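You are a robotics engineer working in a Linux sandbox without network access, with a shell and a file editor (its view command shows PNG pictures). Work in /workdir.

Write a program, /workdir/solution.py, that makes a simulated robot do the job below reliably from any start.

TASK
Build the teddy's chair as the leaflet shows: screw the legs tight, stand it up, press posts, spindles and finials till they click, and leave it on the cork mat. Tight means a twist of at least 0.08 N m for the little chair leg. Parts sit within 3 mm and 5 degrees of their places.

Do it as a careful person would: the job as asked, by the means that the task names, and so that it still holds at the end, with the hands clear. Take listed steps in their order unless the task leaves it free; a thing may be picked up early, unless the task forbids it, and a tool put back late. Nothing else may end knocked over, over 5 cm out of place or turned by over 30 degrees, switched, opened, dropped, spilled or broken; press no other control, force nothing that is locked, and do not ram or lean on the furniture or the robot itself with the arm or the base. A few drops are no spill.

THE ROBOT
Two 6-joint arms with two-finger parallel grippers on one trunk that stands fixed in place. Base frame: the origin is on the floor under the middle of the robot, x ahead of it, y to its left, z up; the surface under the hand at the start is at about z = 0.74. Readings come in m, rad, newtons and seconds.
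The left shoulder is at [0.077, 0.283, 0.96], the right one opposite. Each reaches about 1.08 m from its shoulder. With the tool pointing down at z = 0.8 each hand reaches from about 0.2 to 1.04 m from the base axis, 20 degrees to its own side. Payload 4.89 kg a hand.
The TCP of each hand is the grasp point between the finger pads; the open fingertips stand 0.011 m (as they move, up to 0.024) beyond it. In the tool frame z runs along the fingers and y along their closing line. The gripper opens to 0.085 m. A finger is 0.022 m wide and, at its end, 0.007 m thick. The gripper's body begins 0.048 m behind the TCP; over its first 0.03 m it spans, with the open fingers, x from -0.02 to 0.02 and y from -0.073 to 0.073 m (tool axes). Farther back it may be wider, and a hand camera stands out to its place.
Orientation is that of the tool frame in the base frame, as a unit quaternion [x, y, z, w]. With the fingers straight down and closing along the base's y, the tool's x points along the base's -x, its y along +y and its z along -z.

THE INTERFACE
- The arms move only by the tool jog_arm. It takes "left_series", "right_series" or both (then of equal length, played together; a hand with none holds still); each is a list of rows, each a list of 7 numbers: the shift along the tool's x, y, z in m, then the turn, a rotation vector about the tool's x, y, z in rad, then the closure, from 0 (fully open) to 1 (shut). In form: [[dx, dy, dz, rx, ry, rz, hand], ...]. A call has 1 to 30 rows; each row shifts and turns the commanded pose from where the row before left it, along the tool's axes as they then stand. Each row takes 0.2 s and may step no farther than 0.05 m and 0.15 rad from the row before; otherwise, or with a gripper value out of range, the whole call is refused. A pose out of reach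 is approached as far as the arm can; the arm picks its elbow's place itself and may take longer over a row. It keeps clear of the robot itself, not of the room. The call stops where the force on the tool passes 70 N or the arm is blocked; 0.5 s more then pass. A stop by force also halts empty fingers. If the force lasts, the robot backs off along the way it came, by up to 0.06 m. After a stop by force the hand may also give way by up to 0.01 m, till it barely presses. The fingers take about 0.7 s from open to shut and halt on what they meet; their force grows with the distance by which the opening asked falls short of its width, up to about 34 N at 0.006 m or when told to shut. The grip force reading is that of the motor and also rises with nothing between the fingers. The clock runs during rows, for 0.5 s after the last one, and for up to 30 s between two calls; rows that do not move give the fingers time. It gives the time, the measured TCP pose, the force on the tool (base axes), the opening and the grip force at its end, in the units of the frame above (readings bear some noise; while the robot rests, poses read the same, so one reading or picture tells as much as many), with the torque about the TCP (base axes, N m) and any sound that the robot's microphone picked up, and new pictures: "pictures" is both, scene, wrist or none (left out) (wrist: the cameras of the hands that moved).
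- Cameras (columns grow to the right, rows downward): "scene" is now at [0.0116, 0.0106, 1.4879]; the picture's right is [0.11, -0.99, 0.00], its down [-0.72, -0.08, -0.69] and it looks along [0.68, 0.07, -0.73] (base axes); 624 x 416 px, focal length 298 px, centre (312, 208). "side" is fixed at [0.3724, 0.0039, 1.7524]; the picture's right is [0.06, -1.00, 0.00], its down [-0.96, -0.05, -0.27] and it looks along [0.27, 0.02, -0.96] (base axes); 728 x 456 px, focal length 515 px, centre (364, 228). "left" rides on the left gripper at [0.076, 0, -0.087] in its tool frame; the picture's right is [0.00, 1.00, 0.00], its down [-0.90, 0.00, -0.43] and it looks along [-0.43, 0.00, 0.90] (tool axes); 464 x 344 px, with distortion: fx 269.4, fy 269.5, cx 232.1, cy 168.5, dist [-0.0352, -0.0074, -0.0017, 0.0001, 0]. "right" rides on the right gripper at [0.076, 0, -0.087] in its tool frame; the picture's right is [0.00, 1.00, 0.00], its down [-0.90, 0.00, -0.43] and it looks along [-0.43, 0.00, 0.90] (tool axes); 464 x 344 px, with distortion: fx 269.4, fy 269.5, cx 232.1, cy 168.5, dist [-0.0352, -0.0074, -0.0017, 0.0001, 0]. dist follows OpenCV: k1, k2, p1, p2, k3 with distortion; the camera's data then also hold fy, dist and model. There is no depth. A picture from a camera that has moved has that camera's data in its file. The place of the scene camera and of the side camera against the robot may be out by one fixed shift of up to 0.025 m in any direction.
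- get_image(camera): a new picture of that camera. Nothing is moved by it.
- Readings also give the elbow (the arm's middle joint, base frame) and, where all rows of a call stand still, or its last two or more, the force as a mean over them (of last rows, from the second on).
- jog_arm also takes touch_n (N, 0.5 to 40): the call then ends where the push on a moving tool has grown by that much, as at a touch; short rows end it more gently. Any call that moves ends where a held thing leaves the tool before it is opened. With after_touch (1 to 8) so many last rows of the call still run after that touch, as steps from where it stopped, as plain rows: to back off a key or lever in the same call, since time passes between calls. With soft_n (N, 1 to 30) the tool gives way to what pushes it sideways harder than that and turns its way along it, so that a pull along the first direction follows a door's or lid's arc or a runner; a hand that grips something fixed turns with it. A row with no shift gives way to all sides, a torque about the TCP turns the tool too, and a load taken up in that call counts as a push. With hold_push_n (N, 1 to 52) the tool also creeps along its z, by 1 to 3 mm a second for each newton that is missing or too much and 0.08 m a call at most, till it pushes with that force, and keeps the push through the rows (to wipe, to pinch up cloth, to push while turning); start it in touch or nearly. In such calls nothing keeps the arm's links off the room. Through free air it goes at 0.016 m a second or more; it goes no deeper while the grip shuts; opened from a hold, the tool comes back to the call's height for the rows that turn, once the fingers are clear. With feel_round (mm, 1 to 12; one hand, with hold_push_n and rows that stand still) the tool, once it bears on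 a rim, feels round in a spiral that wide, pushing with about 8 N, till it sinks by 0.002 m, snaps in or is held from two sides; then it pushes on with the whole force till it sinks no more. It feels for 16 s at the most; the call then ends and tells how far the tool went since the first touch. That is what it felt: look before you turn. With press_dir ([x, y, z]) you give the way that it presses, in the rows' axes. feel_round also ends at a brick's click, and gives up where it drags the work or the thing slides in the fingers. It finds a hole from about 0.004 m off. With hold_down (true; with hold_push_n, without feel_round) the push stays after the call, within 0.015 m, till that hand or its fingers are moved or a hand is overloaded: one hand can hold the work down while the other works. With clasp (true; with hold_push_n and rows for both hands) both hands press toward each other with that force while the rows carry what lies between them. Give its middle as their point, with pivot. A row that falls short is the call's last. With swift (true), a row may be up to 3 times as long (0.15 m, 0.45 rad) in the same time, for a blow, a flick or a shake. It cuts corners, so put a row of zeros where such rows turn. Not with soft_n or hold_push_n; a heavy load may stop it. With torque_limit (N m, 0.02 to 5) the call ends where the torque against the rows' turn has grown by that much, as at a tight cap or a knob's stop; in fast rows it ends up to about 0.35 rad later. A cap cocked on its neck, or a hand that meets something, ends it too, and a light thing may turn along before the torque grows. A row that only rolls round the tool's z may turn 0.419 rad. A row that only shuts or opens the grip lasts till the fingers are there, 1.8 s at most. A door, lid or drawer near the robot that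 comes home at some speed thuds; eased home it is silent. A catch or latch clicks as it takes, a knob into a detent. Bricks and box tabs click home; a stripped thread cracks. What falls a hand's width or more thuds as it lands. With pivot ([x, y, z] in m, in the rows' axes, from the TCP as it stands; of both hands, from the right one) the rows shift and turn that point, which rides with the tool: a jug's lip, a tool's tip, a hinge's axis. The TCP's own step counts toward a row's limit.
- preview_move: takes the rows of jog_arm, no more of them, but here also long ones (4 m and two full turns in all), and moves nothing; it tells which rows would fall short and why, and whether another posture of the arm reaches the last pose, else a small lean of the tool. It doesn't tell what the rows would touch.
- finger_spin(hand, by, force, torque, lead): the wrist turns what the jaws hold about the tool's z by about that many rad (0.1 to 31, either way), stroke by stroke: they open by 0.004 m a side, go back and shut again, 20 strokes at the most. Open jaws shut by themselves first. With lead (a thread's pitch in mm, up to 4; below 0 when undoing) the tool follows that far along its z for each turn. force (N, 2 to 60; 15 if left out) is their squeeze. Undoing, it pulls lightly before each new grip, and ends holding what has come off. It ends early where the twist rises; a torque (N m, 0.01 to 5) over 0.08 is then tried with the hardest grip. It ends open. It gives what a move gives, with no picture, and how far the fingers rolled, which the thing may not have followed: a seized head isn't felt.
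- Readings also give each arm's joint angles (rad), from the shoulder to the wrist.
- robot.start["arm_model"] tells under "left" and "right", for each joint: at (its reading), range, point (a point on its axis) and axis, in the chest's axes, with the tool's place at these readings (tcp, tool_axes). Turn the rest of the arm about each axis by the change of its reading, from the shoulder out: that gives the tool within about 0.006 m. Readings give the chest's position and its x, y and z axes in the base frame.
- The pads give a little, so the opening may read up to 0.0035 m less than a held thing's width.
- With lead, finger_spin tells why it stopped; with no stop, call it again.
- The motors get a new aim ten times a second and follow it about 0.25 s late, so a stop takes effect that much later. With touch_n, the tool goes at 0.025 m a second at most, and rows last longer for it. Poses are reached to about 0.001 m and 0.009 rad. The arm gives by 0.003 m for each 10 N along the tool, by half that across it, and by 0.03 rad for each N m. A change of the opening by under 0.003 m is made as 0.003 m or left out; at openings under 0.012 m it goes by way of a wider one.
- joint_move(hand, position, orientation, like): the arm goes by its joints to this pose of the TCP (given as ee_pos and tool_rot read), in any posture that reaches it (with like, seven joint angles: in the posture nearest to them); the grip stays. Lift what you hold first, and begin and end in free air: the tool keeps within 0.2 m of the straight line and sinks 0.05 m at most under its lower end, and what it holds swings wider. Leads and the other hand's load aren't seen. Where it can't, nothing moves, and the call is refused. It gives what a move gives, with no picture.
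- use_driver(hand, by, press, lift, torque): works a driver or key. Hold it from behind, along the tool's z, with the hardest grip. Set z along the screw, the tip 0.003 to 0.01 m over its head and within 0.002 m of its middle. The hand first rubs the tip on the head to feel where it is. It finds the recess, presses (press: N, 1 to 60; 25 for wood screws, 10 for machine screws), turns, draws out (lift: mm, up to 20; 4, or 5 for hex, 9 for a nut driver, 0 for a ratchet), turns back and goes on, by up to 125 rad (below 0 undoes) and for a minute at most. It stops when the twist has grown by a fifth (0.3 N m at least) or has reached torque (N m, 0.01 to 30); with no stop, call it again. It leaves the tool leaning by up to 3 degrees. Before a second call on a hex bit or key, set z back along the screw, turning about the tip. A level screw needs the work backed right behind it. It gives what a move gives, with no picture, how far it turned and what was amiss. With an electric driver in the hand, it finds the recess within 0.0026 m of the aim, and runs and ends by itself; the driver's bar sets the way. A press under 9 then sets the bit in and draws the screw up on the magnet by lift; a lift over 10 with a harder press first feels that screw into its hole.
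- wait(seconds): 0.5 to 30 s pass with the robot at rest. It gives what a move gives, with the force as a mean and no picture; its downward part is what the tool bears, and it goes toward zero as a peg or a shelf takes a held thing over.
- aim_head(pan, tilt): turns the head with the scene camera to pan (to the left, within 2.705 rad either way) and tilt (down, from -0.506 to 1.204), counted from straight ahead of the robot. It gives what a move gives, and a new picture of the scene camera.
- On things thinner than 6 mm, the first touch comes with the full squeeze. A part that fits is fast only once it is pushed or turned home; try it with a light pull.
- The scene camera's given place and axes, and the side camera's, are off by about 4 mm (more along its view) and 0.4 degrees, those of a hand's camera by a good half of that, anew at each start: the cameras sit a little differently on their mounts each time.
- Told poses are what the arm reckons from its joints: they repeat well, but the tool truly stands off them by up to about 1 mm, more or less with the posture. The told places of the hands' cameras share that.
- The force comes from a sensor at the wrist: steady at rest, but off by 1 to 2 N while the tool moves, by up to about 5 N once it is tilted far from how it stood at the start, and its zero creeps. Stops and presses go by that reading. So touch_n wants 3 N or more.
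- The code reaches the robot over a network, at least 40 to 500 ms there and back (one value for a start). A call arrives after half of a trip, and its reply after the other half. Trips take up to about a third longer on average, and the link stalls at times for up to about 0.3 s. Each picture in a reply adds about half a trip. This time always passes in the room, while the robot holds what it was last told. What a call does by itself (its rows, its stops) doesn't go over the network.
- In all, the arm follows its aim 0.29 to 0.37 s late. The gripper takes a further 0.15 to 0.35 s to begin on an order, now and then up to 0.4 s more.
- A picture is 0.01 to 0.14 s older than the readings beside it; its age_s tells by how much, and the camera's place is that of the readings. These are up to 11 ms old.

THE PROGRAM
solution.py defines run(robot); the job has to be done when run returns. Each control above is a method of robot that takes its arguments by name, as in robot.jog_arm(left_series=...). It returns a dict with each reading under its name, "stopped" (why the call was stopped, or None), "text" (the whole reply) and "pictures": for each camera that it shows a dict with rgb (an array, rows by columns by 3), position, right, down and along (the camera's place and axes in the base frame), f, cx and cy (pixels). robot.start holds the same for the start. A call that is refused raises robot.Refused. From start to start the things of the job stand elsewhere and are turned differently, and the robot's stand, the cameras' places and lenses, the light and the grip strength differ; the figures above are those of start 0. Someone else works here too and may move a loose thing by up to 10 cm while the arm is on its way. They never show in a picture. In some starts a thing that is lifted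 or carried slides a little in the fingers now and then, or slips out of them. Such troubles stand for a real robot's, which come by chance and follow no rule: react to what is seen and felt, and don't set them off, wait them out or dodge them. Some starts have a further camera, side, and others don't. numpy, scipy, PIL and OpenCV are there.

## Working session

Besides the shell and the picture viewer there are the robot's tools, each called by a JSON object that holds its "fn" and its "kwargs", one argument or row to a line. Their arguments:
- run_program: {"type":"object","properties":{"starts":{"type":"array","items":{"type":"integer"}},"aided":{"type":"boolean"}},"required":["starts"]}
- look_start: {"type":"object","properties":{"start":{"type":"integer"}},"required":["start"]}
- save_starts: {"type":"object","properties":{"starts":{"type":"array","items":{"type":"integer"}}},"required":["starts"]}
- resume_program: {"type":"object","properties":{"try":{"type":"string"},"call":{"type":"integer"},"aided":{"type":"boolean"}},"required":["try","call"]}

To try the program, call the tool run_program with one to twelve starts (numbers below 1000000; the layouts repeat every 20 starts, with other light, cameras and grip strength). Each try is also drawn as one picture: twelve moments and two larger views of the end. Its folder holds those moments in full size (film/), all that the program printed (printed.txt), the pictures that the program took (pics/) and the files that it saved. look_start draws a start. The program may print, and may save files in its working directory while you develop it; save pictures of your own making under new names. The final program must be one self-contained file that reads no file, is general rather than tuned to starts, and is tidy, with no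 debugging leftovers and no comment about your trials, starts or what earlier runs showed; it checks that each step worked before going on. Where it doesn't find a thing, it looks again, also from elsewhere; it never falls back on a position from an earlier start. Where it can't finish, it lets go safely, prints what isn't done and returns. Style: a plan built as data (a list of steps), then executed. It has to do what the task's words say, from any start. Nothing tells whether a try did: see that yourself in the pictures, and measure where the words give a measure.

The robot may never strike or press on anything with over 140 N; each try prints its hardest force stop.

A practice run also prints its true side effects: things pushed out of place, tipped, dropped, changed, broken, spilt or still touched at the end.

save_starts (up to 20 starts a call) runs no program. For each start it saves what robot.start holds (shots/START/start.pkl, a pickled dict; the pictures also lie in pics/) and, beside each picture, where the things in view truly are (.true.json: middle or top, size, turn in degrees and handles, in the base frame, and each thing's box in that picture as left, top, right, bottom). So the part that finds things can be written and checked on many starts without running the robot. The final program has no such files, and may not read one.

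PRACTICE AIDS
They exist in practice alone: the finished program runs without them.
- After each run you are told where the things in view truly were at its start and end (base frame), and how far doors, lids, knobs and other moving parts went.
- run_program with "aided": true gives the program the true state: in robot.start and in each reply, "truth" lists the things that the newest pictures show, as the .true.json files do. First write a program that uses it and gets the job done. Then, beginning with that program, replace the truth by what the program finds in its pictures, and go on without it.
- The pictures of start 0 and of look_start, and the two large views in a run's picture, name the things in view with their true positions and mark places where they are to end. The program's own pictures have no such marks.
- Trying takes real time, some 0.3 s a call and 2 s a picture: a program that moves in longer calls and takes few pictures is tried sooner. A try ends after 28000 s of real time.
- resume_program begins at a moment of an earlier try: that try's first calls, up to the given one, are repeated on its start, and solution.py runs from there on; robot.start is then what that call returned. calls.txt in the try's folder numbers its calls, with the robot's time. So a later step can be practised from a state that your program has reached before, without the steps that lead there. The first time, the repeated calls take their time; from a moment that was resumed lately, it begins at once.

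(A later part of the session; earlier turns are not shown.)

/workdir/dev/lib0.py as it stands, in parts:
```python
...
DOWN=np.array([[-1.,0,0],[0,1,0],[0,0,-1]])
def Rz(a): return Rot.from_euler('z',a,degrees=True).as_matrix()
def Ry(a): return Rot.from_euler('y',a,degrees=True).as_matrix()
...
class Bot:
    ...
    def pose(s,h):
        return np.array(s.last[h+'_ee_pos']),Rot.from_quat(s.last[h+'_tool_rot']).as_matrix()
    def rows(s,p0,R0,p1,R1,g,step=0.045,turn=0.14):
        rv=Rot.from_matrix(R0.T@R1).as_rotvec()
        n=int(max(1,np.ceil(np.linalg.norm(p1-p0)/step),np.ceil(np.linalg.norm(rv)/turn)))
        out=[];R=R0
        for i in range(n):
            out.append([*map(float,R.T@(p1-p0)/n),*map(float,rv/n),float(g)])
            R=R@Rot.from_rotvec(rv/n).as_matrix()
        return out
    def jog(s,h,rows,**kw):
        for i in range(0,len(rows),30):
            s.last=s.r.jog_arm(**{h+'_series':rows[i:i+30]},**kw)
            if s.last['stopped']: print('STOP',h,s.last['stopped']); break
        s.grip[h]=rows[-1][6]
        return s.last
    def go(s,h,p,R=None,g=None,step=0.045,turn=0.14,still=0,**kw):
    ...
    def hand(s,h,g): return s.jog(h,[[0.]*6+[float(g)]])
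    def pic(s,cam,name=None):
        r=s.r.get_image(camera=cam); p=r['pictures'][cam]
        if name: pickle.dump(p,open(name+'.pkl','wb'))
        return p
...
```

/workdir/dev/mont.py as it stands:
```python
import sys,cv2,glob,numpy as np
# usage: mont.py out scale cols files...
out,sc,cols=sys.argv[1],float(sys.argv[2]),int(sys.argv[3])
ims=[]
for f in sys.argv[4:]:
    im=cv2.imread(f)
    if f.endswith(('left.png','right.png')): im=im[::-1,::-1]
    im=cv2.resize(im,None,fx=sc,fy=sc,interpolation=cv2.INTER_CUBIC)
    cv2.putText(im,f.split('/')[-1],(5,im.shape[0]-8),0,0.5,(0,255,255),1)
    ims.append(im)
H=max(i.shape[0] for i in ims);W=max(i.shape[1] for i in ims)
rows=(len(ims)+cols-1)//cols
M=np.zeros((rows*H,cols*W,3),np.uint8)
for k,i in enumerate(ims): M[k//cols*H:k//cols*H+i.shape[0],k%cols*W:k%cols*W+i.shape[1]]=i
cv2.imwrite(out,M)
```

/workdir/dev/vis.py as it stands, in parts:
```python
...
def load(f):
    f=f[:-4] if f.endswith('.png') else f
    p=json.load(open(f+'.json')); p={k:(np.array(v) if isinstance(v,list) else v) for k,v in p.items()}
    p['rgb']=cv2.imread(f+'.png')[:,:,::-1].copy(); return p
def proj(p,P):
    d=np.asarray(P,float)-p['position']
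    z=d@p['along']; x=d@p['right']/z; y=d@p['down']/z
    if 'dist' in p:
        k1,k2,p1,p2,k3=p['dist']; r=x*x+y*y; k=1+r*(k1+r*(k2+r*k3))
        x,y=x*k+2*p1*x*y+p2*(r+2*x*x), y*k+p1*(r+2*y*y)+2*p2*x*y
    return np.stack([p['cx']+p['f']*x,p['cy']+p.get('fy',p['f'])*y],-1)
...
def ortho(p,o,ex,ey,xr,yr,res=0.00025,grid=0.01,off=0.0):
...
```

View /workdir/tmp/a.png

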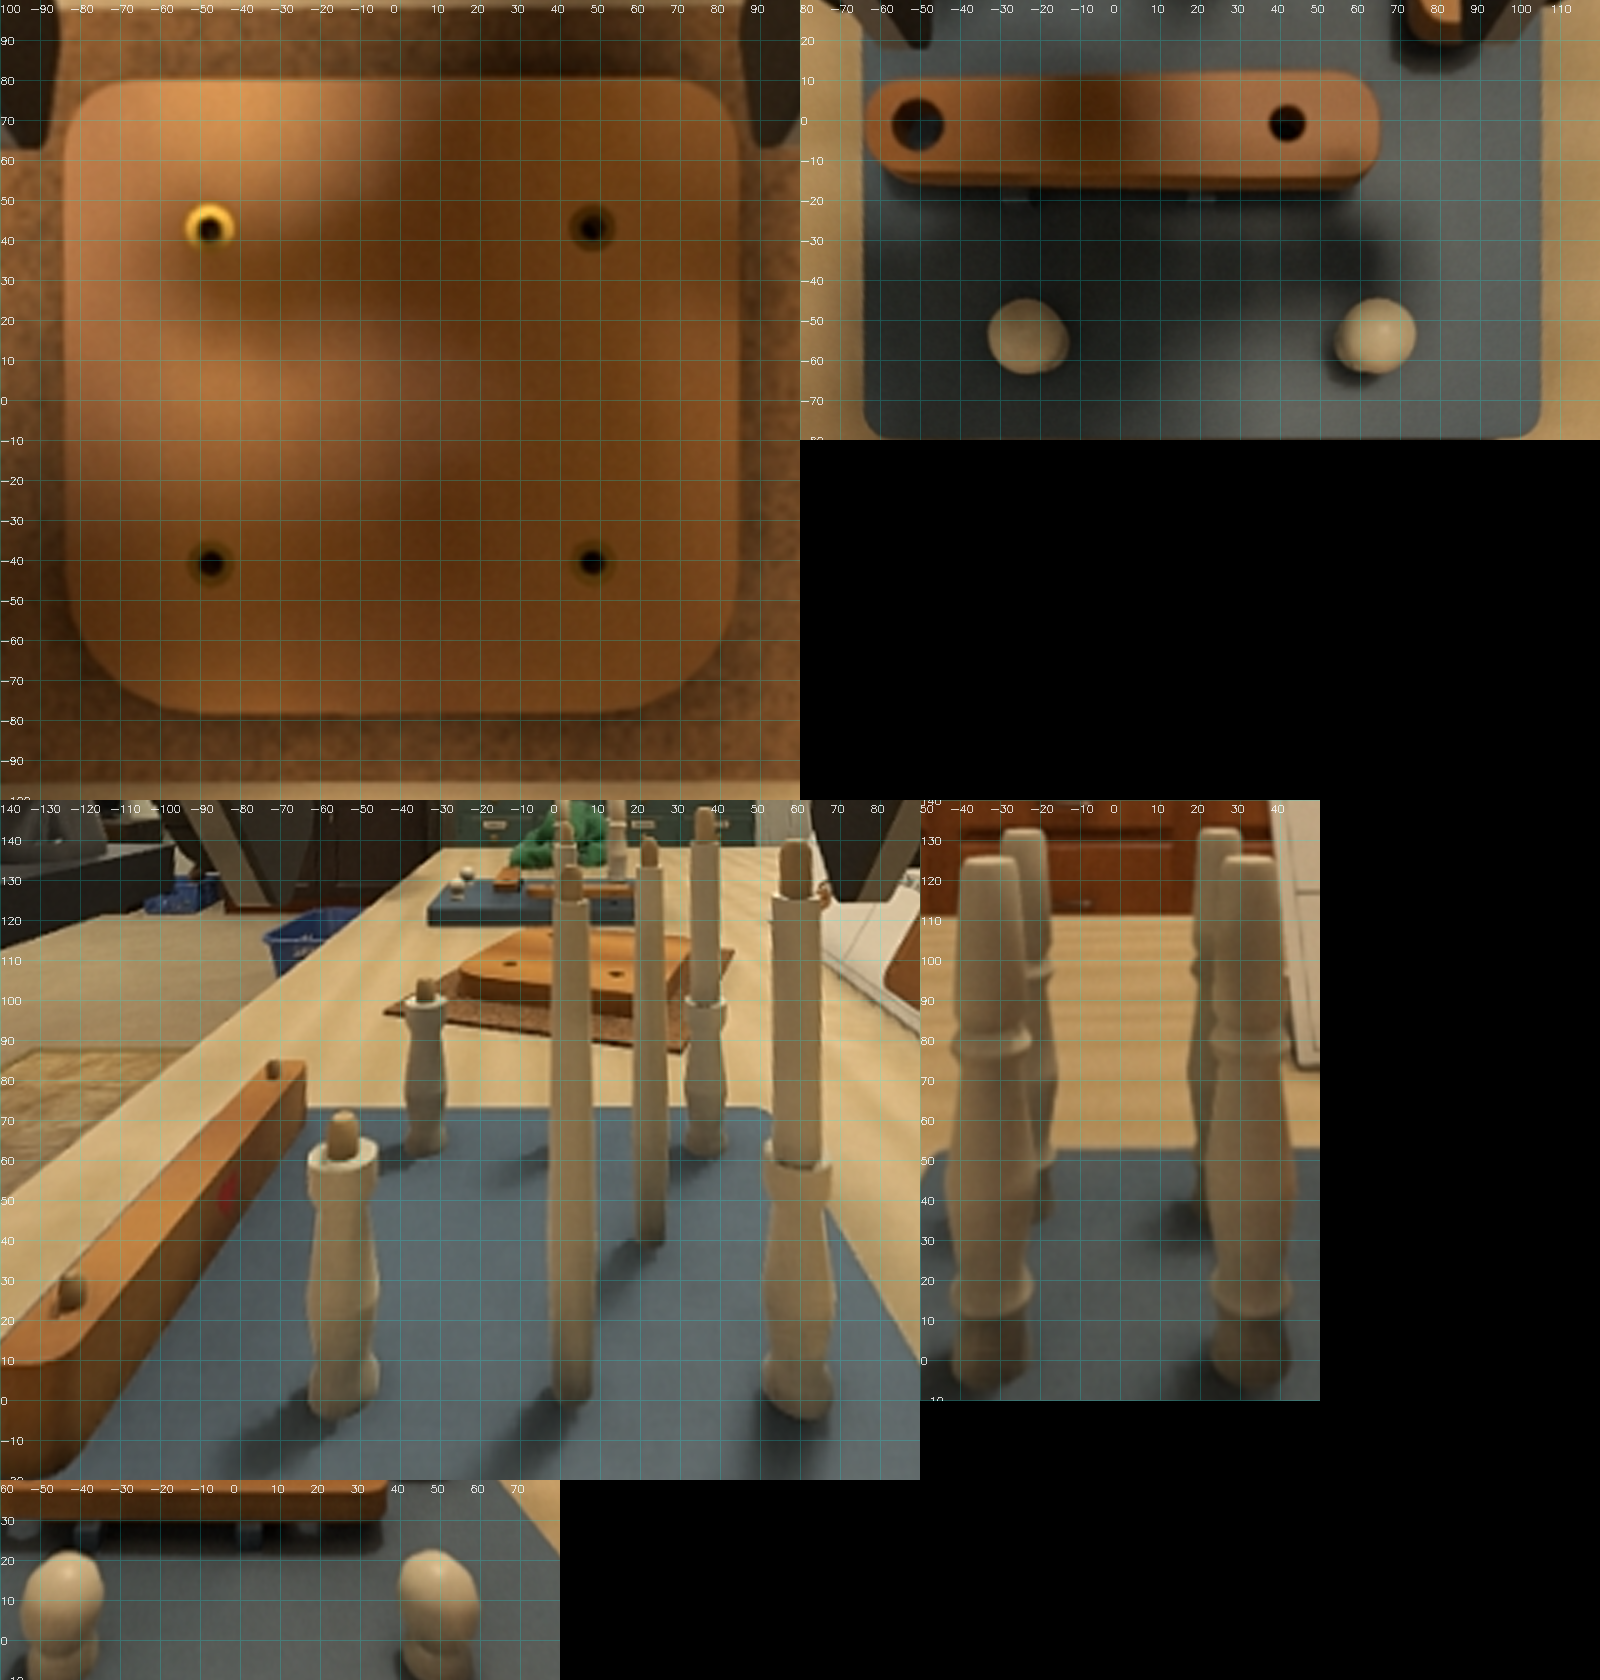

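```bash
cd /workdir; cat > dev/e3.py <<'E'
def run(robot):
    b=Bot(robot)
    log=[]
    def shot(h):
        r=robot.get_image(camera=h); p=r['pictures'][h]
        log.append((h,b.pose(h),p)); 
        if len(log)==1: print([k for k in r], r['text'])
        P,R=b.pose(h)
        print('   mount',R.T@(p['position']-P),R.T@p['along'],R.T@p['right'])
    c=np.array([0.718,0.102,0.90])
    b.go('left',c,DOWN)
    for i in range(2):
        b.hand('left',0); print(b.pose('left')[0],b.last['left_tool_rot'])
    for i in range(3): b.go('left',c,DOWN)
    for i in range(5):
        b.jog('left',[[0.0003,0,0,0,0,0,0]]); print(b.pose('left')[0],b.last['left_tool_rot'],b.last['time_s'])
    for i in range(4):
        b.jog('left',[[0,0,0,0.002,0,0,0]]); print(b.pose('left')[0],b.last['left_tool_rot'],b.last['time_s'])
    for h in('left','right'):
        for z in(0.86,0.95):
            for yaw in((-150,-90,0,90,150) if z<0.9 else (120,0,-120)):
                p0,R0=b.pose(h)
                y0=np.degrees(np.arctan2(-R0[1,0],-R0[0,0]))
                if abs(yaw-y0)>170: b.go(h,[0.718,0.102,z],Rz((yaw+y0)/2)@DOWN)
                b.go(h,[0.718,0.102,z],Rz(yaw)@DOWN,still=2)
                shot(h)
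        for yaw,pitch in((0,-20),(0,20)):
            b.go(h,[0.718,0.102,0.9],Rz(yaw)@Ry(-pitch)@DOWN,still=2); shot(h)
        if h=='left':
            b.go('left',[0.7,0.2,1.05],DOWN); b.go('left',[0.6,0.5,1.05],DOWN); b.go('right',[0.718,0.102,1.0],DOWN)
    pickle.dump(log,open('log.pkl','wb'))
    print(b.last['text'])
E
cat dev/lib0.py dev/e3.py > solution.py
```

```text
(no output)
```

{"fn": "run_program", "kwargs": {
  "starts": [0]
}}

```text
start 0: the program ran to its end; ended at 91 s after 58 calls; force stops 0; side effects: none; picture: runs/004_start0/film.png
truly, at the start (base frame, m): cork mat top [0.718, 0.102, 0.744], turned -110.0 degrees; little chair seat middle [0.718, 0.102, 0.753], turned 70.0 degrees; armrest middle [0.729, 0.32, 0.773], turned -90.0 degrees; armrest middle [0.64, 0.408, 0.773], turned 0.0 degrees; top rail middle [0.58, -0.255, 0.777], turned -90.0 degrees; little chair leg middle [0.769, 0.443, 0.818], turned -90.0 degrees; little chair leg middle [0.769, 0.378, 0.818], turned -90.0 degrees; little chair leg middle [0.704, 0.443, 0.818], turned -90.0 degrees; little chair leg middle [0.704, 0.378, 0.818], turned -90.0 degrees; back post middle [0.76, -0.195, 0.824], turned -90.0 degrees; back post middle [0.76, -0.315, 0.824], turned -90.0 degrees; short arm post middle [0.645, -0.195, 0.789], turned -90.0 degrees; short arm post middle [0.645, -0.315, 0.789], turned -90.0 degrees; back spindle middle [0.703, -0.195, 0.821], turned -90.0 degrees; back spindle middle [0.73, -0.255, 0.821], turned -90.0 degrees; back spindle middle [0.703, -0.315, 0.821], turned -90.0 degrees
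truly, at the end (base frame, m): cork mat top [0.718, 0.102, 0.744], turned -110.0 degrees; little chair seat middle [0.718, 0.102, 0.753], turned 70.0 degrees; armrest middle [0.729, 0.32, 0.773], turned -90.0 degrees; armrest middle [0.64, 0.408, 0.773], turned 0.0 degrees; top rail middle [0.58, -0.255, 0.777], turned -90.0 degrees; little chair leg middle [0.769, 0.443, 0.818], turned -90.0 degrees; little chair leg middle [0.769, 0.378, 0.818], turned -90.0 degrees; little chair leg middle [0.704, 0.443, 0.818], turned -90.0 degrees; little chair leg middle [0.704, 0.378, 0.818], turned -90.0 degrees; back post middle [0.76, -0.195, 0.824], turned -90.0 degrees; back post middle [0.76, -0.315, 0.824], turned -90.0 degrees; short arm post middle [0.645, -0.195, 0.789], turned -90.0 degrees; short arm post middle [0.645, -0.315, 0.789], turned -90.0 degrees; back spindle middle [0.703, -0.195, 0.821], turned -90.0 degrees; back spindle middle [0.73, -0.255, 0.821], turned -90.0 degrees; back spindle middle [0.703, -0.315, 0.821], turned -90.0 degrees
 go [0.718 0.102 0.86 ] err [ 0.7 -0.2  1. ] rot 0.36 F [0.3, 0.1, 0.4] w 0.0851 t 64.5
   mount [ 0.0769 -0.0006 -0.0881] [-0.4299  0.0012  0.9029] [-0.0002  1.     -0.0013]
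right go [0.718 0.102 0.86 ] err [-0.3 -0.3 -0.2] rot 0.28 F [0.0, -0.5, 0.3] w 0.0851 t 68.0
   mount [ 0.0758  0.0013 -0.088 ] [-0.4307  0.0002  0.9026] [0.0006 1.     0.0001]
right go [0.718 0.102 0.86 ] err [-0.4 -0.1 -0.2] rot 0.26 F [-0.1, -0.3, 0.7] w 0.0851 t 71.6
   mount [ 0.0747  0.0004 -0.0882] [-0.4311  0.0001  0.9023] [-0.0003  1.     -0.0002]
right go [0.718 0.102 0.86 ] err [-0.5 -0.1 -0.4] rot 0.12 F [0.2, 0.3, 0.3] w 0.0851 t 74.4
   mount [ 0.0747 -0.0008 -0.088 ] [-0.4301 -0.0002  0.9028] [0.0007 1.     0.0005]
right go [0.718 0.102 0.95 ] err [-0.7  0.2  0. ] rot 0.55 F [0.5, -0.3, 0.4] w 0.0851 t 76.3
   mount [ 0.0749 -0.0007 -0.0883] [-0.4294  0.0019  0.9031] [ 0.001   1.     -0.0017]
right go [0.718 0.102 0.95 ] err [-0.5  0.2  0.1] rot 0.53 F [0.5, 0.0, 0.6] w 0.0851 t 80.5
   mount [ 0.076   0.0008 -0.0882] [-0.4315  0.0013  0.9021] [ 0.0001  1.     -0.0014]
right go [0.718 0.102 0.95 ] err [-0.5  0.2 -0.2] rot 0.25 F [-0.3, -0.1, 0.3] w 0.0851 t 84.7
   mount [ 0.0764 -0.0006 -0.0882] [-0.4313  0.0016  0.9021] [ 0.0006  1.     -0.0016]
right go [0.718 0.102 0.9  ] err [-0.9 -0.8  2.7] rot 7.99 F [0.7, -0.6, 1.2] w 0.0851 t 88.6
   mount [ 0.0767  0.0007 -0.088 ] [-0.4313 -0.0015  0.9022] [-0.0008  1.      0.0013]
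right go [0.718 0.102 0.9  ] err [-0.4  0.1  0.3] rot 0.39 F [-0.3, 0.3, -1.0] w 0.0851 t 91.0
   mount [ 0.0754  0.001  -0.0882] [-0.4306  0.0007  0.9026] [0.0019 1.     0.0001]
time_s: 91.0
left_ee_pos: [0.5993, 0.4997, 1.0497]
left_tool_rot: [0.0, 1.0, 0.0, 0.0]
left_force: [-0.1, 0.0, -0.1]
left_mean force: [0.03, 0.19, -0.21]
left_ft_torque: [0.01, 0.0, 0.0]
left_gripper_width: 0.0851
left_grip_force: 0.2
left_joint angles: [-0.394, 0.112, 0.0, 1.693, 1.803, 1.571, -0.396]
left_elbow: [0.106, 0.4321, 1.3819]
right_ee_pos: [0.7176, 0.1021, 0.9003]
right_tool_rot: [0.0, 0.985, -0.003, 0.172]
right_force: [-0.3, 0.3, -1.0]
right_mean force: [0.2, -0.09, -0.63]
right_ft_torque: [-0.03, -0.07, -0.04]
right_gripper_width: 0.0851
right_grip_force: 0.0
right_joint angles: [0.565, 0.815, 0.0, 1.154, 2.262, 1.758, 0.536]
right_elbow: [0.3181, -0.2481, 1.2509]
right joints allow a turn about the tool's z of: [2.443, -3.491]
chest position: [0.0, -0.0002, 0.96]
chest axes: [[1.0, 0.0, 0.0], [0.0, 1.0, 0.0], [0.0, 0.0, 1.0]]
head pan, tilt: [0.108, 0.812]
```

```bash
cd /workdir; ls runs/004_start0; head -58 runs/004_start0/printed.txt | cut -c1-330 | grep -v '^left_\|^right_\|^chest\|^head'
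```

```text
calls.txt
film
film.png
log.pkl
pics
printed.txt
solution.py
left go [0.718 0.102 0.9  ] err [ 0.   0.4 -0.2] rot 0.16 F [-0.2, 0.6, 0.2] w 0.0851 t 2.2
[0.7179 0.1026 0.9   ] [0.0, 1.0, 0.0, 0.0]
[0.7179 0.1027 0.9   ] [0.0, 1.0, 0.0, 0.0]
left go [0.718 0.102 0.9  ] err [ 0.  -0.5  0.2] rot 0.0 F [-0.6, 0.1, 0.0] w 0.0851 t 4.9
left go [0.718 0.102 0.9  ] err [-0.1  0.3  0.2] rot 0.0 F [-0.2, 0.1, 0.3] w 0.0851 t 5.8
left go [0.718 0.102 0.9  ] err [-0.1  0.3  0.2] rot 0.0 F [-0.7, 0.3, 0.3] w 0.0851 t 6.7
[0.7179 0.1023 0.9002] [0.0, 1.0, 0.0, 0.0] 7.6
[0.7179 0.1023 0.9002] [0.0, 1.0, 0.0, 0.0] 8.5
[0.7169 0.1025 0.9003] [0.0, 1.0, 0.0, 0.0] 9.4
[0.7169 0.1025 0.9002] [0.0, 1.0, 0.0, 0.0] 10.3
[0.7169 0.1025 0.9002] [0.0, 1.0, 0.0, 0.0] 11.2
[0.7169 0.1025 0.9002] [0.0, 1.0, 0.0, 0.0] 12.1
[0.7169 0.1025 0.9002] [0.0, 1.0, 0.0, 0.0] 12.9
[0.7168 0.1024 0.9001] [0.0, 1.0, -0.004, 0.001] 13.8
[0.7168 0.1024 0.9002] [0.0, 1.0, -0.004, 0.001] 14.7
left go [0.718 0.102 0.86 ] err [ 0.  -0.4 -0.2] rot 0.26 F [-0.9, -0.1, 0.6] w 0.0851 t 19.6
['stopped', 'text', 'taken', 'pictures'] taken
   mount [ 0.0749  0.0006 -0.0863] [-0.43    0.0005  0.9028] [ 0.0005  1.     -0.0003]
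left go [0.718 0.102 0.86 ] err [-0.1 -0.3 -0.3] rot 0.23 F [-0.9, 0.0, 0.3] w 0.0851 t 22.4
   mount [ 0.0745 -0.0004 -0.0862] [-0.431   0.0002  0.9023] [0.0011 1.     0.0001]
left go [0.718 0.102 0.86 ] err [ 0.  -0.6 -0.2] rot 0.11 F [-0.1, -0.4, 0.5] w 0.0851 t 25.9
   mount [ 0.0763 -0.001  -0.0864] [-0.4308 -0.0002  0.9025] [-0.0002  1.      0.    ]
left go [0.718 0.102 0.86 ] err [ 0.3 -0.6  0.1] rot 0.2 F [-0.2, 0.0, 0.1] w 0.0851 t 29.5
   mount [ 0.0769  0.0007 -0.0861] [-0.4309 -0.0012  0.9024] [-0.001   1.      0.0008]
left go [0.718 0.102 0.86 ] err [-0.4 -0.1  0.1] rot 0.26 F [0.0, 0.2, -0.1] w 0.0851 t 32.3
   mount [ 0.0758  0.0011 -0.0861] [-0.4305 -0.0006  0.9025] [-0.0003  1.      0.0004]
left go [0.718 0.102 0.95 ] err [-0.3 -0.2  0.3] rot 0.15 F [-0.2, -0.5, -0.9] w 0.0851 t 34.3
   mount [ 0.0761  0.0007 -0.0861] [-0.4302  0.0008  0.9028] [ 0.0009  1.     -0.0004]
left go [0.718 0.102 0.95 ] err [-0.3  0.3  0.2] rot 0.32 F [-0.2, 0.1, 0.6] w 0.0851 t 38.4
   mount [ 0.0763 -0.0006 -0.0862] [-0.4306 -0.0002  0.9026] [-0.0004  1.     -0.    ]
left go [0.718 0.102 0.95 ] err [-0.2  0.3  0.1] rot 0.16 F [-0.4, 0.1, 0.0] w 0.0851 t 42.6
   mount [ 0.0747 -0.0001 -0.0861] [-0.4295  0.0002  0.903 ] [-0.0003  1.     -0.0004]
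left go [0.718 0.102 0.9  ] err [-0.1  0.2 -0.3] rot 0.17 F [-0.4, 0.0, -0.2] w 0.0851 t 47.0
   mount [ 0.0761 -0.001  -0.0863] [-0.4311  0.0002  0.9023] [ 0.      1.     -0.0003]
left go [0.718 0.102 0.9  ] err [ 0.1 -0.1  0.2] rot 0.24 F [0.3, -0.5, 0.3] w 0.0851 t 49.1
   mount [ 0.0764 -0.0009 -0.0864] [-0.4302 -0.0002  0.9027] [0.0019 1.     0.0011]
left go [0.7  0.2  1.05] err [-0.7  0.5  0.4] rot 0.26 F [-0.2, -0.7, -0.4] w 0.0851 t 50.7
left go [0.6  0.5  1.05] err [-0.9  0.  -0.3] rot 0.23 F [-0.5, -0.5, 0.2] w 0.0851 t 53.0
right go [0.718 0.102 1.   ] err [ 0.8 -0.4 -0.6] rot 0.11 F [0.2, -0.1, 0.1] w 0.0851 t 56.4
right go [0.718 0.102 0.86 ] err [-0.2 -0.3  3.6] rot 3.61 F [0.5, -0.3, 0.7] w 0.0851 t 61.7
   mount [ 0.0761 -0.001  -0.0882] [-0.4297  0.0024  0.9029] [ 0.0009  1.0001 -0.0022]
right go [0.718 0.102 0.86 ] err [ 0.7 -0.2  1. ] rot 0.36 F [0.3, 0.1, 0.4] w 0.0851 t 64.5
   mount [ 0.0769 -0.0006 -0.0881] [-0.4299  0.0012  0.9029] [-0.0002  1.     -0.0013]
right go [0.718 0.102 0.86 ] err [-0.3 -0.3 -0.2] rot 0.28 F [0.0, -0.5, 0.3] w 0.0851 t 68.0
   mount [ 0.0758  0.0013 -0.088 ] [-0.4307  0.0002  0.9026] [0.0006 1.     0.0001]
right go [0.718 0.102 0.86 ] err [-0.4 -0.1 -0.2] rot 0.26 F [-0.1, -0.3, 0.7] w 0.0851 t 71.6
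   mount [ 0.0747  0.0004 -0.0882] [-0.4311  0.0001  0.9023] [-0.0003  1.     -0.0002]
right go [0.718 0.102 0.86 ] err [-0.5 -0.1 -0.4] rot 0.12 F [0.2, 0.3, 0.3] w 0.0851 t 74.4
   mount [ 0.0747 -0.0008 -0.088 ] [-0.4301 -0.0002  0.9028] [0.0007 1.     0.0005]
right go [0.718 0.102 0.95 ] err [-0.7  0.2  0. ] rot 0.55 F [0.5, -0.3, 0.4] w 0.0851 t 76.3
   mount [ 0.0749 -0.0007 -0.0883] [-0.4294  0.0019  0.9031] [ 0.001   1.     -0.0017]
right go [0.718 0.102 0.95 ] err [-0.5  0.2  0.1] rot 0.53 F [0.5, 0.0, 0.6] w 0.0851 t 80.5
   mount [ 0.076   0.0008 -0.0882] [-0.4315  0.0013  0.9021] [ 0.0001  1.     -0.0014]
right go [0.718 0.102 0.95 ] err [-0.5  0.2 -0.2] rot 0.25 F [-0.3, -0.1, 0.3] w 0.0851 t 84.7
   mount [ 0.0764 -0.0006 -0.0882] [-0.4313  0.0016  0.9021] [ 0.0006  1.     -0.0016]
right go [0.718 0.102 0.9  ] err [-0.9 -0.8  2.7] rot 7.99 F [0.7, -0.6, 1.2] w 0.0851 t 88.6
   mount [ 0.0767  0.0007 -0.088 ] [-0.4313 -0.0015  0.9022] [-0.0008  1.      0.0013]
right go [0.718 0.102 0.9  ] err [-0.4  0.1  0.3] rot 0.39 F [-0.3, 0.3, -1.0] w 0.0851 t 91.0
```

```bash
cd /workdir; cat > dev/ba1.py <<'E'
import sys,pickle; sys.path.insert(0,'dev')
from vis import *
from scipy.optimize import least_squares
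from scipy.spatial.transform import Rotation as Rot
log=pickle.load(open('runs/004_start0/log.pkl','rb'))
H=np.array([[.048,.042],[-.048,.042],[-.048,-.042],[.048,-.042]])
def holes(x,y,a,z=0.762):
    c,s=np.cos(a),np.sin(a); return np.c_[x+c*H[:,0]-s*H[:,1],y+s*H[:,0]+c*H[:,1],np.full(4,z)]
def find(p,P):
    res=0.0002; im=ortho(p,P,[1,0,0],[0,1,0],(-.012,.012),(-.012,.012),res,0).astype(float)[:,:,2]
    g=cv2.GaussianBlur(im,(0,0),6); v,u=np.unravel_index(g.argmin(),g.shape)
    Y,X=np.mgrid[:im.shape[0],:im.shape[1]]
    for i in range(3):
        r=np.hypot(X-u,Y-v)*res; ring=np.median(im[(r>.004)&(r<.0055)]); core=np.median(im[r<.0015])
        w=np.clip((0.5*(ring+core)-im)/(0.3*(ring-core))+.5,0,1)*(r<.0048); u=(w*X).sum()/w.sum(); v=(w*Y).sum()/w.sum()
    if core>0.5*ring or np.min(im[r<.007].clip(0,None))<0 or np.median(im[(r>.007)&(r<.009)])<50: return None
    return P+[-.012+u*res,.012-v*res,0],2*np.sqrt(w.sum()/np.pi)*res
Hn=holes(.718,.102,np.radians(70))
for hand in('left','right'):
    obs=[]
    for h,(P,R),p in log:
        if h!=hand: continue
        for k in range(4):
            uv=proj(p,Hn[k])
            if not(10<uv[0]<454 and 10<uv[1]<334): continue
            f=find(p,Hn[k])
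            if f is None or not .005<f[1]<.0072: continue
            obs.append((p,P,R,k,proj(p,f[0])))
            if k==0: print(hand,(f[0]-Hn[k])*1000,round(f[1]*1000,2))
    for mode in('told','tcp','told+f'):
        def res(q):
            out=[];Hh=holes(*q[6:10])
            for p,P,R,k,uv in obs:
                C=np.c_[p['right'],p['down'],p['along']]
                pos=p['position'] if mode!='tcp' else P+R@[.076,0,-.087]
                C2=C@Rot.from_rotvec(q[3:6]).as_matrix()
                p2=dict(p,position=pos+R@q[:3],right=C2[:,0],down=C2[:,1],along=C2[:,2])
                if mode=='told+f': p2['f']=p['f']*(1+q[10]); p2['fy']=p['fy']*(1+q[10])
                out+=list(proj(p2,Hh[k])-uv)
            return np.r_[out,(q[9]-.762)*1e4,q[10]*1]
        r=least_squares(res,[0,0,0,0,0,0,.718,.102,np.radians(70),.762,0],loss='soft_l1',f_scale=.3,x_scale=1e-3)
        q=r.x; print(hand,mode,len(obs),'t',q[:3]*1000,'r',np.degrees(q[3:6]),'seat',q[6:8]*1000,np.degrees(q[8]),q[10],'rms px',np.sqrt(np.mean(r.fun**2)),np.median(abs(r.fun)))
    A=[];B=[]
    for h,(P,R),p in log:
        if h==hand: A.append(np.c_[R,np.eye(3)]);B.append(p['position']-P)
    x=np.linalg.lstsq(np.vstack(A),np.hstack(B),rcond=None); print('mount/world',x[0]*1000,np.sqrt(x[1]/len(A)/3)*1000)
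E
python3 dev/ba1.py
```

```text
left [-0.9786 -0.9907  0.    ] 6.07
left [-0.0511 -1.5001  0.    ] 6.54
left [-0.3798 -0.4628  0.    ] 6.26
left [-0.6032  0.1642  0.    ] 6.02
left [-1.0096 -0.2675  0.    ] 6.17
left [-0.7875  0.6183  0.    ] 5.55
left [ 0.6699 -0.7096  0.    ] 5.67
left [-1.0819 -1.5536  0.    ] 6.15
left [ 0.4988 -0.8024  0.    ] 5.8
left [ 0.5439 -0.6977  0.    ] 5.96
left told 38 t [ 0.0486 -0.8504 -0.6836] r [0.2539 0.1673 0.1991] seat [717.7543 101.5934] 69.98150775087016 0.0 rms px 0.19041836083060137 0.09489668273909047
left tcp 38 t [-0.0758 -0.6346  0.0938] r [0.2209 0.1129 0.2391] seat [718.2614 102.5589] 69.91770780578287 0.0 rms px 0.20816270707285173 0.11018947001949186
left told+f 38 t [ 0.047  -0.8503 -0.6778] r [0.2536 0.1672 0.1991] seat [717.7543 101.5934] 69.98149565355723 -2.766929695283477e-05 rms px 0.19042691991658392 0.09464654333639544
mount/world [ 75.7421   0.0116 -86.8007  -0.5228  -0.9388  -0.6013] [0.129]
right [-1.3023  1.0973  0.    ] 6.12
right [-0.4954  0.4254  0.    ] 6.68
right [0.7986 0.7883 0.    ] 6.39
right [0.3012 2.3231 0.    ] 6.35
right [-0.7946  2.2205  0.    ] 6.46
right [0.4407 2.7691 0.    ] 5.95
right [1.2099 0.6267 0.    ] 6.13
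right [-1.3337  0.4399  0.    ] 6.44
right [0.5145 0.0708 0.    ] 6.48
right [1.6979 0.8907 0.    ] 6.31
right told 38 t [ 0.9136 -1.0294 -0.3851] r [ 0.0719  0.3986 -0.0907] seat [717.9132 103.3321] 70.15310284788131 0.0 rms px 0.21413641831901872 0.15559192195149762
right tcp 38 t [ 0.3222 -0.5661 -1.5064] r [ 0.139   0.2555 -0.0186] seat [718.2119 102.2745] 70.04047087322618 0.0 rms px 0.15181749287858162 0.11108268542110977
right told+f 38 t [ 0.7842 -1.0137  0.0746] r [ 0.0529  0.3954 -0.0874] seat [717.9118 103.3298] 70.15035479091219 -0.0022311699110141047 rms px 0.21421194723588555 0.14069212496657713
mount/world [ 75.7055  -0.077  -86.3588  -0.26     1.0252   1.8209] [0.1414]
```

```bash
cd /workdir; cat >> dev/lib0.py <<'E'
def st(b,h,tag=''):
    r=b.last; p,R=b.pose(h)
    keys=('time_s','left_','right_','chest','head','left joints','right joints')
    print(f"  [{tag}] t={r['time_s']} p={p*1000} z={R[:,2]} yaw={np.degrees(np.arctan2(-R[1,0],-R[0,0])):.1f} F={r[h+'_force']} T={r[h+'_ft_torque']} w={r[h+'_gripper_width']} g={r[h+'_grip_force']} stop={r['stopped']} |",' | '.join(l for l in r['text'].split('\n') if not l.startswith(keys)))
def exact(b,h,p,R,off=(0,0,0),tol=0.0004,n=5,g=None):
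    off=np.array(off,float); p=np.array(p,float)
    for i in range(n):
        p0,R0=b.pose(h)
        e=p0+R0@off-(p+R@off); a=Rot.from_matrix(R.T@R0).magnitude()
        if np.linalg.norm(e[:2])<tol and abs(e[2])<0.001 and a<0.007: break
        gain=1 if i==0 else 0.7
        R1=R0@Rot.from_rotvec(Rot.from_matrix(R0.T@R).as_rotvec()*gain).as_matrix()
        gg=b.grip[h] if g is None else g
        b.jog(h,b.rows(p0,R0,p0+(p-p0)*gain,R1,gg))
    p0,R0=b.pose(h); print('  exact',i,(p0+R0@off-(p+R@off))*1000,round(np.degrees(Rot.from_matrix(R.T@R0).magnitude()),2))
def truth(b,names):
    r=b.r.get_image(camera='side')
    for t in r.get('truth',[]):
        if any(n in t['name'] for n in names): print('    TRUE',t['name'],t.get('centre'),t['yaw'],t.get('tilt'),{k:v for k,v in t.items() if k not in('name','centre','yaw','tilt','size','box','foot_top_z')})
def down(b,h,d,step=0.002,**kw):
    p,R=b.pose(h); n=int(np.ceil(abs(d)/step)); v=R.T@np.array([0,0,-d/n])
    return b.jog(h,[[*map(float,v),0,0,0,b.grip[h]]]*n,**kw)
E
cat > dev/e4.py <<'E'
def run(robot):
    b=Bot(robot); h='left'
    a=np.radians(70); c,s=np.cos(a),np.sin(a)
    hole=lambda x,y: np.array([.7182+c*x-s*y,.1024+s*x+c*y])
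    leg=np.array([0.704,0.378])
    b.go(h,[*leg,0.93],DOWN,g=0.5)
    exact(b,h,[*leg,0.875],DOWN); b.pic(h)
    b.hand(h,1); st(b,h,'grip'); b.pic(h)
    down(b,h,-0.02,0.004); st(b,h,'lift')
    b.go(h,[*leg,0.93],DOWN); b.pic(h)
    H=hole(.048,.042)
    b.go(h,[*H,0.93],DOWN)
    exact(b,h,[*H,0.892],DOWN,(0,0,.124)); st(b,h,'above'); b.pic(h)
    down(b,h,0.02,0.002,touch_n=5); st(b,h,'touch'); b.pic(h); truth(b,['leg','seat'])
    for i in range(4):
        b.last=robot.finger_spin(hand=h,by=12,lead=1.0,torque=0.1); st(b,h,'spin'); truth(b,['leg','seat']); b.pic(h)
E
cat dev/lib0.py dev/e4.py > solution.py
```

```text
(no output)
```

{"fn": "run_program", "kwargs": {
  "starts": [0],
  "aided": true
}}

```text
start 0: the program ran to its end; ended at 140 s after 26 calls; force stops 0; side effects: none; picture: runs/005_start0/film.png
truly, at the start (base frame, m): cork mat top [0.718, 0.102, 0.744], turned -110.0 degrees; little chair seat middle [0.718, 0.102, 0.753], turned 70.0 degrees; armrest middle [0.729, 0.32, 0.773], turned -90.0 degrees; armrest middle [0.64, 0.408, 0.773], turned 0.0 degrees; top rail middle [0.58, -0.255, 0.777], turned -90.0 degrees; little chair leg middle [0.769, 0.443, 0.818], turned -90.0 degrees; little chair leg middle [0.769, 0.378, 0.818], turned -90.0 degrees; little chair leg middle [0.704, 0.443, 0.818], turned -90.0 degrees; little chair leg middle [0.704, 0.378, 0.818], turned -90.0 degrees; back post middle [0.76, -0.195, 0.824], turned -90.0 degrees; back post middle [0.76, -0.315, 0.824], turned -90.0 degrees; short arm post middle [0.645, -0.195, 0.789], turned -90.0 degrees; short arm post middle [0.645, -0.315, 0.789], turned -90.0 degrees; back spindle middle [0.703, -0.195, 0.821], turned -90.0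 degrees; back spindle middle [0.73, -0.255, 0.821], turned -90.0 degrees; back spindle middle [0.703, -0.315, 0.821], turned -90.0 degrees
truly, at the end (base frame, m): cork mat top [0.718, 0.102, 0.744], turned -110.0 degrees; little chair seat middle [0.707, 0.099, 0.753], turned 59.0 degrees; armrest middle [0.729, 0.32, 0.773], turned -90.0 degrees; armrest middle [0.64, 0.408, 0.773], turned 0.0 degrees; top rail middle [0.58, -0.255, 0.777], turned -90.0 degrees; little chair leg middle [0.769, 0.443, 0.818], turned -90.0 degrees; little chair leg middle [0.769, 0.378, 0.818], turned -90.0 degrees; little chair leg middle [0.704, 0.443, 0.818], turned -90.0 degrees; little chair leg middle [0.696, 0.162, 0.82], turned -93.0 degrees; back post middle [0.76, -0.195, 0.824], turned -90.0 degrees; back post middle [0.76, -0.315, 0.824], turned -90.0 degrees; short arm post middle [0.645, -0.195, 0.789], turned -90.0 degrees; short arm post middle [0.645, -0.315, 0.789], turned -90.0 degrees; back spindle middle [0.703, -0.195, 0.821], turned -90.0 degrees; back spindle middle [0.73, -0.255, 0.821], turned -90.0 degrees; back spindle middle [0.703, -0.315, 0.821], turned -90.0 degrees
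 line, as far along as the tool got
    TRUE little chair seat [0.718, 0.103, 0.753] 70.0 180 {}
    TRUE little chair leg [0.769, 0.443, 0.818] -90.0 180 {}
    TRUE little chair leg [0.769, 0.378, 0.818] -90.0 180 {}
    TRUE little chair leg [0.704, 0.443, 0.818] -90.0 180 {}
    TRUE little chair leg [0.696, 0.162, 0.824] -90.0 180 {}
  [spin] t=53.6 p=[695.  162.7 880. ] z=[-0.0041 -0.0074 -1.    ] yaw=-147.8 F=[-1.2, -0.6, 0.1] T=[0.09, -0.17, 0.0] w=0.0277 g=0.1 stop=None | fingers rolled: 12.008 | strokes: 5
    TRUE little chair seat [0.718, 0.103, 0.753] 69.0 180 {}
    TRUE little chair leg [0.769, 0.443, 0.818] -90.0 180 {}
    TRUE little chair leg [0.769, 0.378, 0.818] -90.0 180 {}
    TRUE little chair leg [0.704, 0.443, 0.818] -90.0 180 {}
    TRUE little chair leg [0.695, 0.163, 0.822] -58.0 180 {}
  [spin] t=104.5 p=[695.6 162.3 878.4] z=[-0.0161 -0.0008 -0.9999] yaw=-114.9 F=[-0.8, 0.2, -0.2] T=[-0.03, -0.1, 0.01] w=0.0264 g=0.2 stop=None | fingers rolled: 12.008 | strokes: 5
    TRUE little chair seat [0.717, 0.102, 0.753] 68.0 180 {}
    TRUE little chair leg [0.769, 0.443, 0.818] -90.0 180 {}
    TRUE little chair leg [0.769, 0.378, 0.818] -90.0 180 {}
    TRUE little chair leg [0.704, 0.443, 0.818] -90.0 180 {}
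    TRUE little chair leg [0.695, 0.162, 0.82] -25.0 180 {}
  [spin] t=127.9 p=[696.8 162.  878.1] z=[-0.0098 -0.0063 -0.9999] yaw=3.3 F=[-0.5, 0.0, 0.8] T=[0.0, -0.06, 0.0] w=0.0264 g=0.0 stop=the twist at the wrist rose to the torque asked for | fingers rolled: 0.908 | strokes: 3 | stopped: the twist at the wrist rose to the torque asked for
    TRUE little chair seat [0.709, 0.099, 0.753] 60.0 180 {}
    TRUE little chair leg [0.769, 0.443, 0.818] -90.0 180 {}
    TRUE little chair leg [0.769, 0.378, 0.818] -90.0 180 {}
    TRUE little chair leg [0.704, 0.443, 0.818] -90.0 180 {}
    TRUE little chair leg [0.696, 0.162, 0.82] -87.0 180 {}
  [spin] t=140.0 p=[696.7 162.  878.2] z=[-0.0121 -0.0059 -0.9999] yaw=-1.0 F=[-0.6, 0.2, -0.4] T=[-0.03, -0.09, -0.01] w=0.0264 g=0.0 stop=the twist at the wrist rose to the torque asked for | fingers rolled: 0.017 | strokes: 2 | stopped: the twist at the wrist rose to the torque asked for
    TRUE little chair seat [0.707, 0.099, 0.753] 59.0 180 {}
    TRUE little chair leg [0.769, 0.443, 0.818] -90.0 180 {}
    TRUE little chair leg [0.769, 0.378, 0.818] -90.0 180 {}
    TRUE little chair leg [0.704, 0.443, 0.818] -90.0 180 {}
    TRUE little chair leg [0.696, 0.162, 0.82] -93.0 180 {}
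```

```bash
cd /workdir; grep -v TRUE runs/005_start0/printed.txt | cut -c1-450 | head -14; python3 dev/mont.py tmp/a.png 1.0 3 $(ls runs/005_start0/pics/*left.png | tail -n +2)
```

```text
left go [0.704 0.378 0.93 ] err [-0.1  0.4 -0.4] rot 0.16 F [0.0, 0.4, 0.1] w 0.0422 t 1.4
  exact 1 [ 0.   0.2 -0.1] 0.11
  [grip] t=4.0 p=[704.  378.3 875. ] z=[ 0.    -0.002 -1.   ] yaw=-0.0 F=[-0.1, -0.1, 0.2] T=[0.01, -0.01, 0.01] w=0.0175 g=34.2 stop=None | 
  [lift] t=5.8 p=[703.8 378.1 895.2] z=[ 0.    -0.002 -1.   ] yaw=-0.0 F=[-0.1, 0.4, -0.8] T=[-0.07, -0.01, 0.0] w=0.0175 g=33.6 stop=None | 
left go [0.704 0.378 0.93 ] err [ 0.2 -0.6 -0.1] rot 0.47 F [0.1, 0.0, -0.7] w 0.0175 t 6.7
left go [0.6951 0.1619 0.93  ] err [-0.1499  0.0299  0.9   ] rot 0.26 F [0.0, 0.3, -0.1] w 0.0175 t 8.5
  exact 1 [0.0981 0.2819 0.1005] 0.16
  [above] t=9.4 p=[695.  162.4 892.1] z=[ 0.002 -0.002 -1.   ] yaw=0.0 F=[-0.6, -0.2, 0.7] T=[0.04, -0.09, -0.01] w=0.0175 g=33.4 stop=None | 
STOP left stopped in row 9 (left hand): the force on the tool changed by as much as was asked; the commanded pose now lies on the row's line, as far along as the tool got
  [touch] t=11.8 p=[695.4 162.4 881.2] z=[ 0.004  0.    -1.   ] yaw=-0.0 F=[-0.9, 0.7, 0.5] T=[-0.04, -0.13, 0.02] w=0.0175 g=34.1 stop=stopped in row 9 (left hand): the force on the tool changed by as much as was asked; the commanded pose now lies on the row's line, as far along as the tool got | stopped in row 9 (left hand): the force on the tool changed by as much as was asked; the commanded pose now lies on the row's line, as far along as the
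  [spin] t=53.6 p=[695.  162.7 880. ] z=[-0.0041 -0.0074 -1.    ] yaw=-147.8 F=[-1.2, -0.6, 0.1] T=[0.09, -0.17, 0.0] w=0.0277 g=0.1 stop=None | fingers rolled: 12.008 | strokes: 5
  [spin] t=104.5 p=[695.6 162.3 878.4] z=[-0.0161 -0.0008 -0.9999] yaw=-114.9 F=[-0.8, 0.2, -0.2] T=[-0.03, -0.1, 0.01] w=0.0264 g=0.2 stop=None | fingers rolled: 12.008 | strokes: 5
  [spin] t=127.9 p=[696.8 162.  878.1] z=[-0.0098 -0.0063 -0.9999] yaw=3.3 F=[-0.5, 0.0, 0.8] T=[0.0, -0.06, 0.0] w=0.0264 g=0.0 stop=the twist at the wrist rose to the torque asked for | fingers rolled: 0.908 | strokes: 3 | stopped: the twist at the wrist rose to the torque asked for
  [spin] t=140.0 p=[696.7 162.  878.2] z=[-0.0121 -0.0059 -0.9999] yaw=-1.0 F=[-0.6, 0.2, -0.4] T=[-0.03, -0.09, -0.01] w=0.0264 g=0.0 stop=the twist at the wrist rose to the torque asked for | fingers rolled: 0.017 | strokes: 2 | stopped: the twist at the wrist rose to the torque asked for
```

View /workdir/tmp/a.png

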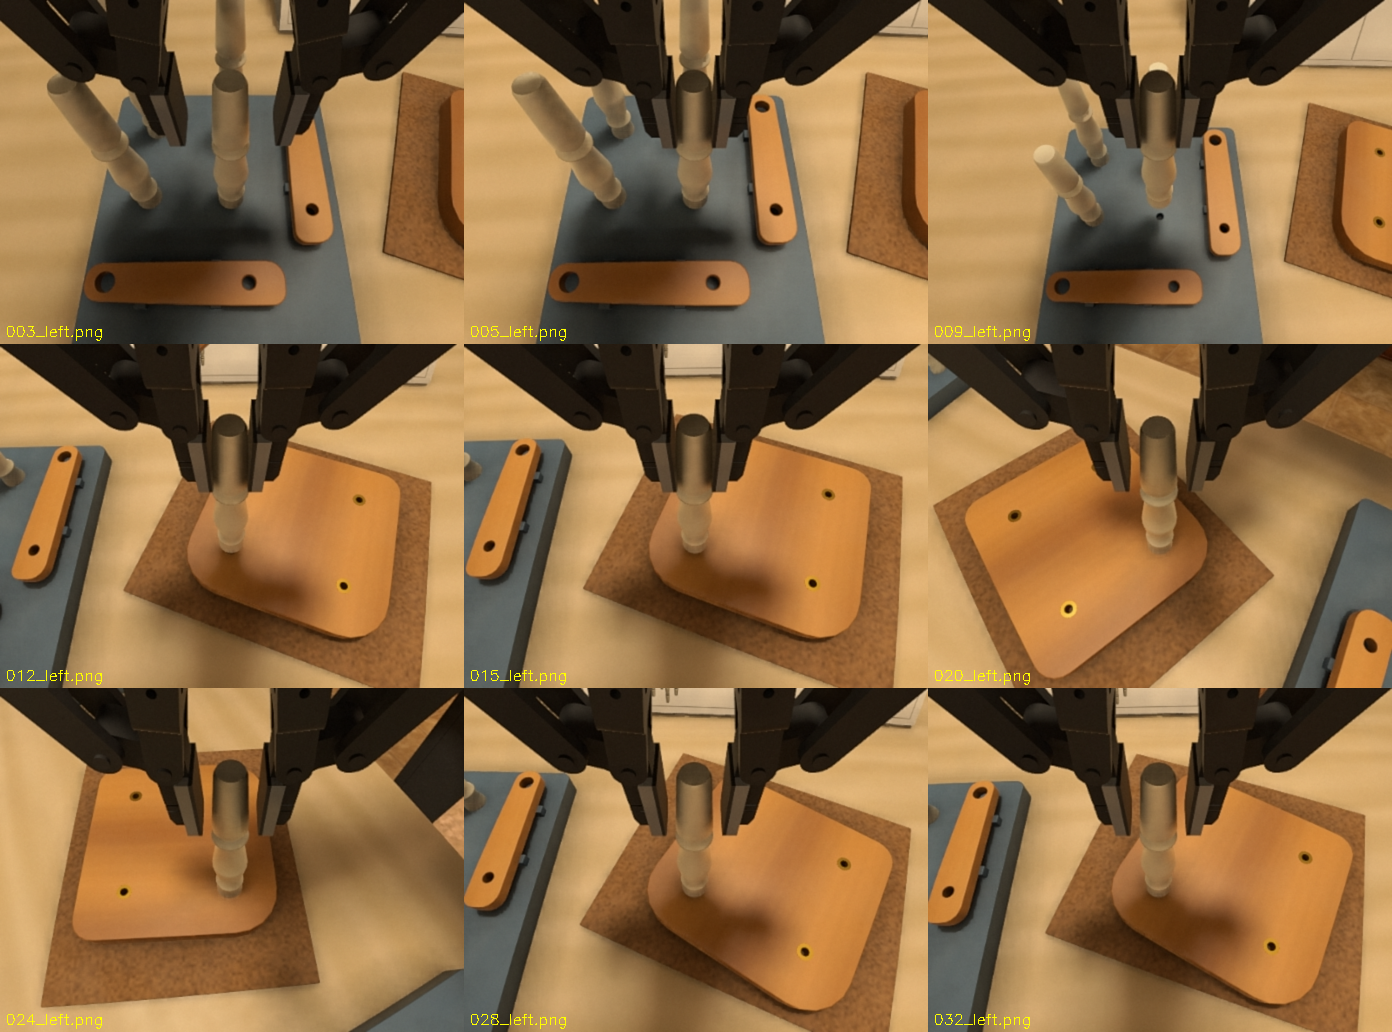

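```bash
cd /workdir; sed -n 10,20p runs/005_start0/calls.txt | tr '\n' ';'; cat > dev/e5.py <<'E'
def run(robot):
    b=Bot(robot); h='left'; b.grip[h]=1
    def roll(a,step=0.41,**kw):
        n=int(np.ceil(abs(a)/step)); return b.jog(h,[[0,0,0,0,0,a/n,b.grip[h]]]*n,**kw)
    def tr():
        r=robot.get_image(camera='side')
        print('    TRUE',[(t['centre'],t['yaw']) for t in r['truth'] if 'chair' in t['name'] and t['centre'][1]<0.3])
    first=True
    for k in range(7):
        a=2.6 if first else 5.2
        r=roll(a,0.41,hold_push_n=8,torque_limit=0.06); st(b,h,'turn'); print([l for l in r['text'].split('\n') if 'allow' in l]); tr()
        if r['stopped']: break
        b.hand(h,0.68); roll(-5.2); b.hand(h,1); st(b,h,'regrip'); first=False
    p,R=b.pose(h); y=np.arctan2(-R[1,0],-R[0,0])
    b.hand(h,0.68); roll(y-2.0); b.hand(h,1); st(b,h,'regrip');tr()
    b.jog(h,[[0,0,0,0,0,0,1]]*8,hold_push_n=25); st(b,h,'push')
    for k in range(24):
        b.jog(h,[[0,0,0,0,0,0.05 if k<14 else 0.15,1]]*1+[[0,0,0,0,0,0,1]]*1,hold_push_n=25); st(b,h,'t')
        if k%3==2: tr()
E
cat dev/lib0.py dev/e5.py > solution.py
```

```text
10 9.4 s jog_arm;11 9.5 s get_image;12 11.8 s jog_arm;13 11.8 s get_image;14 11.9 s get_image;15 53.6 s finger_spin;16 53.6 s get_image;17 53.7 s get_image;18 104.5 s finger_spin;19 104.5 s get_image;20 104.6 s get_image;
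```

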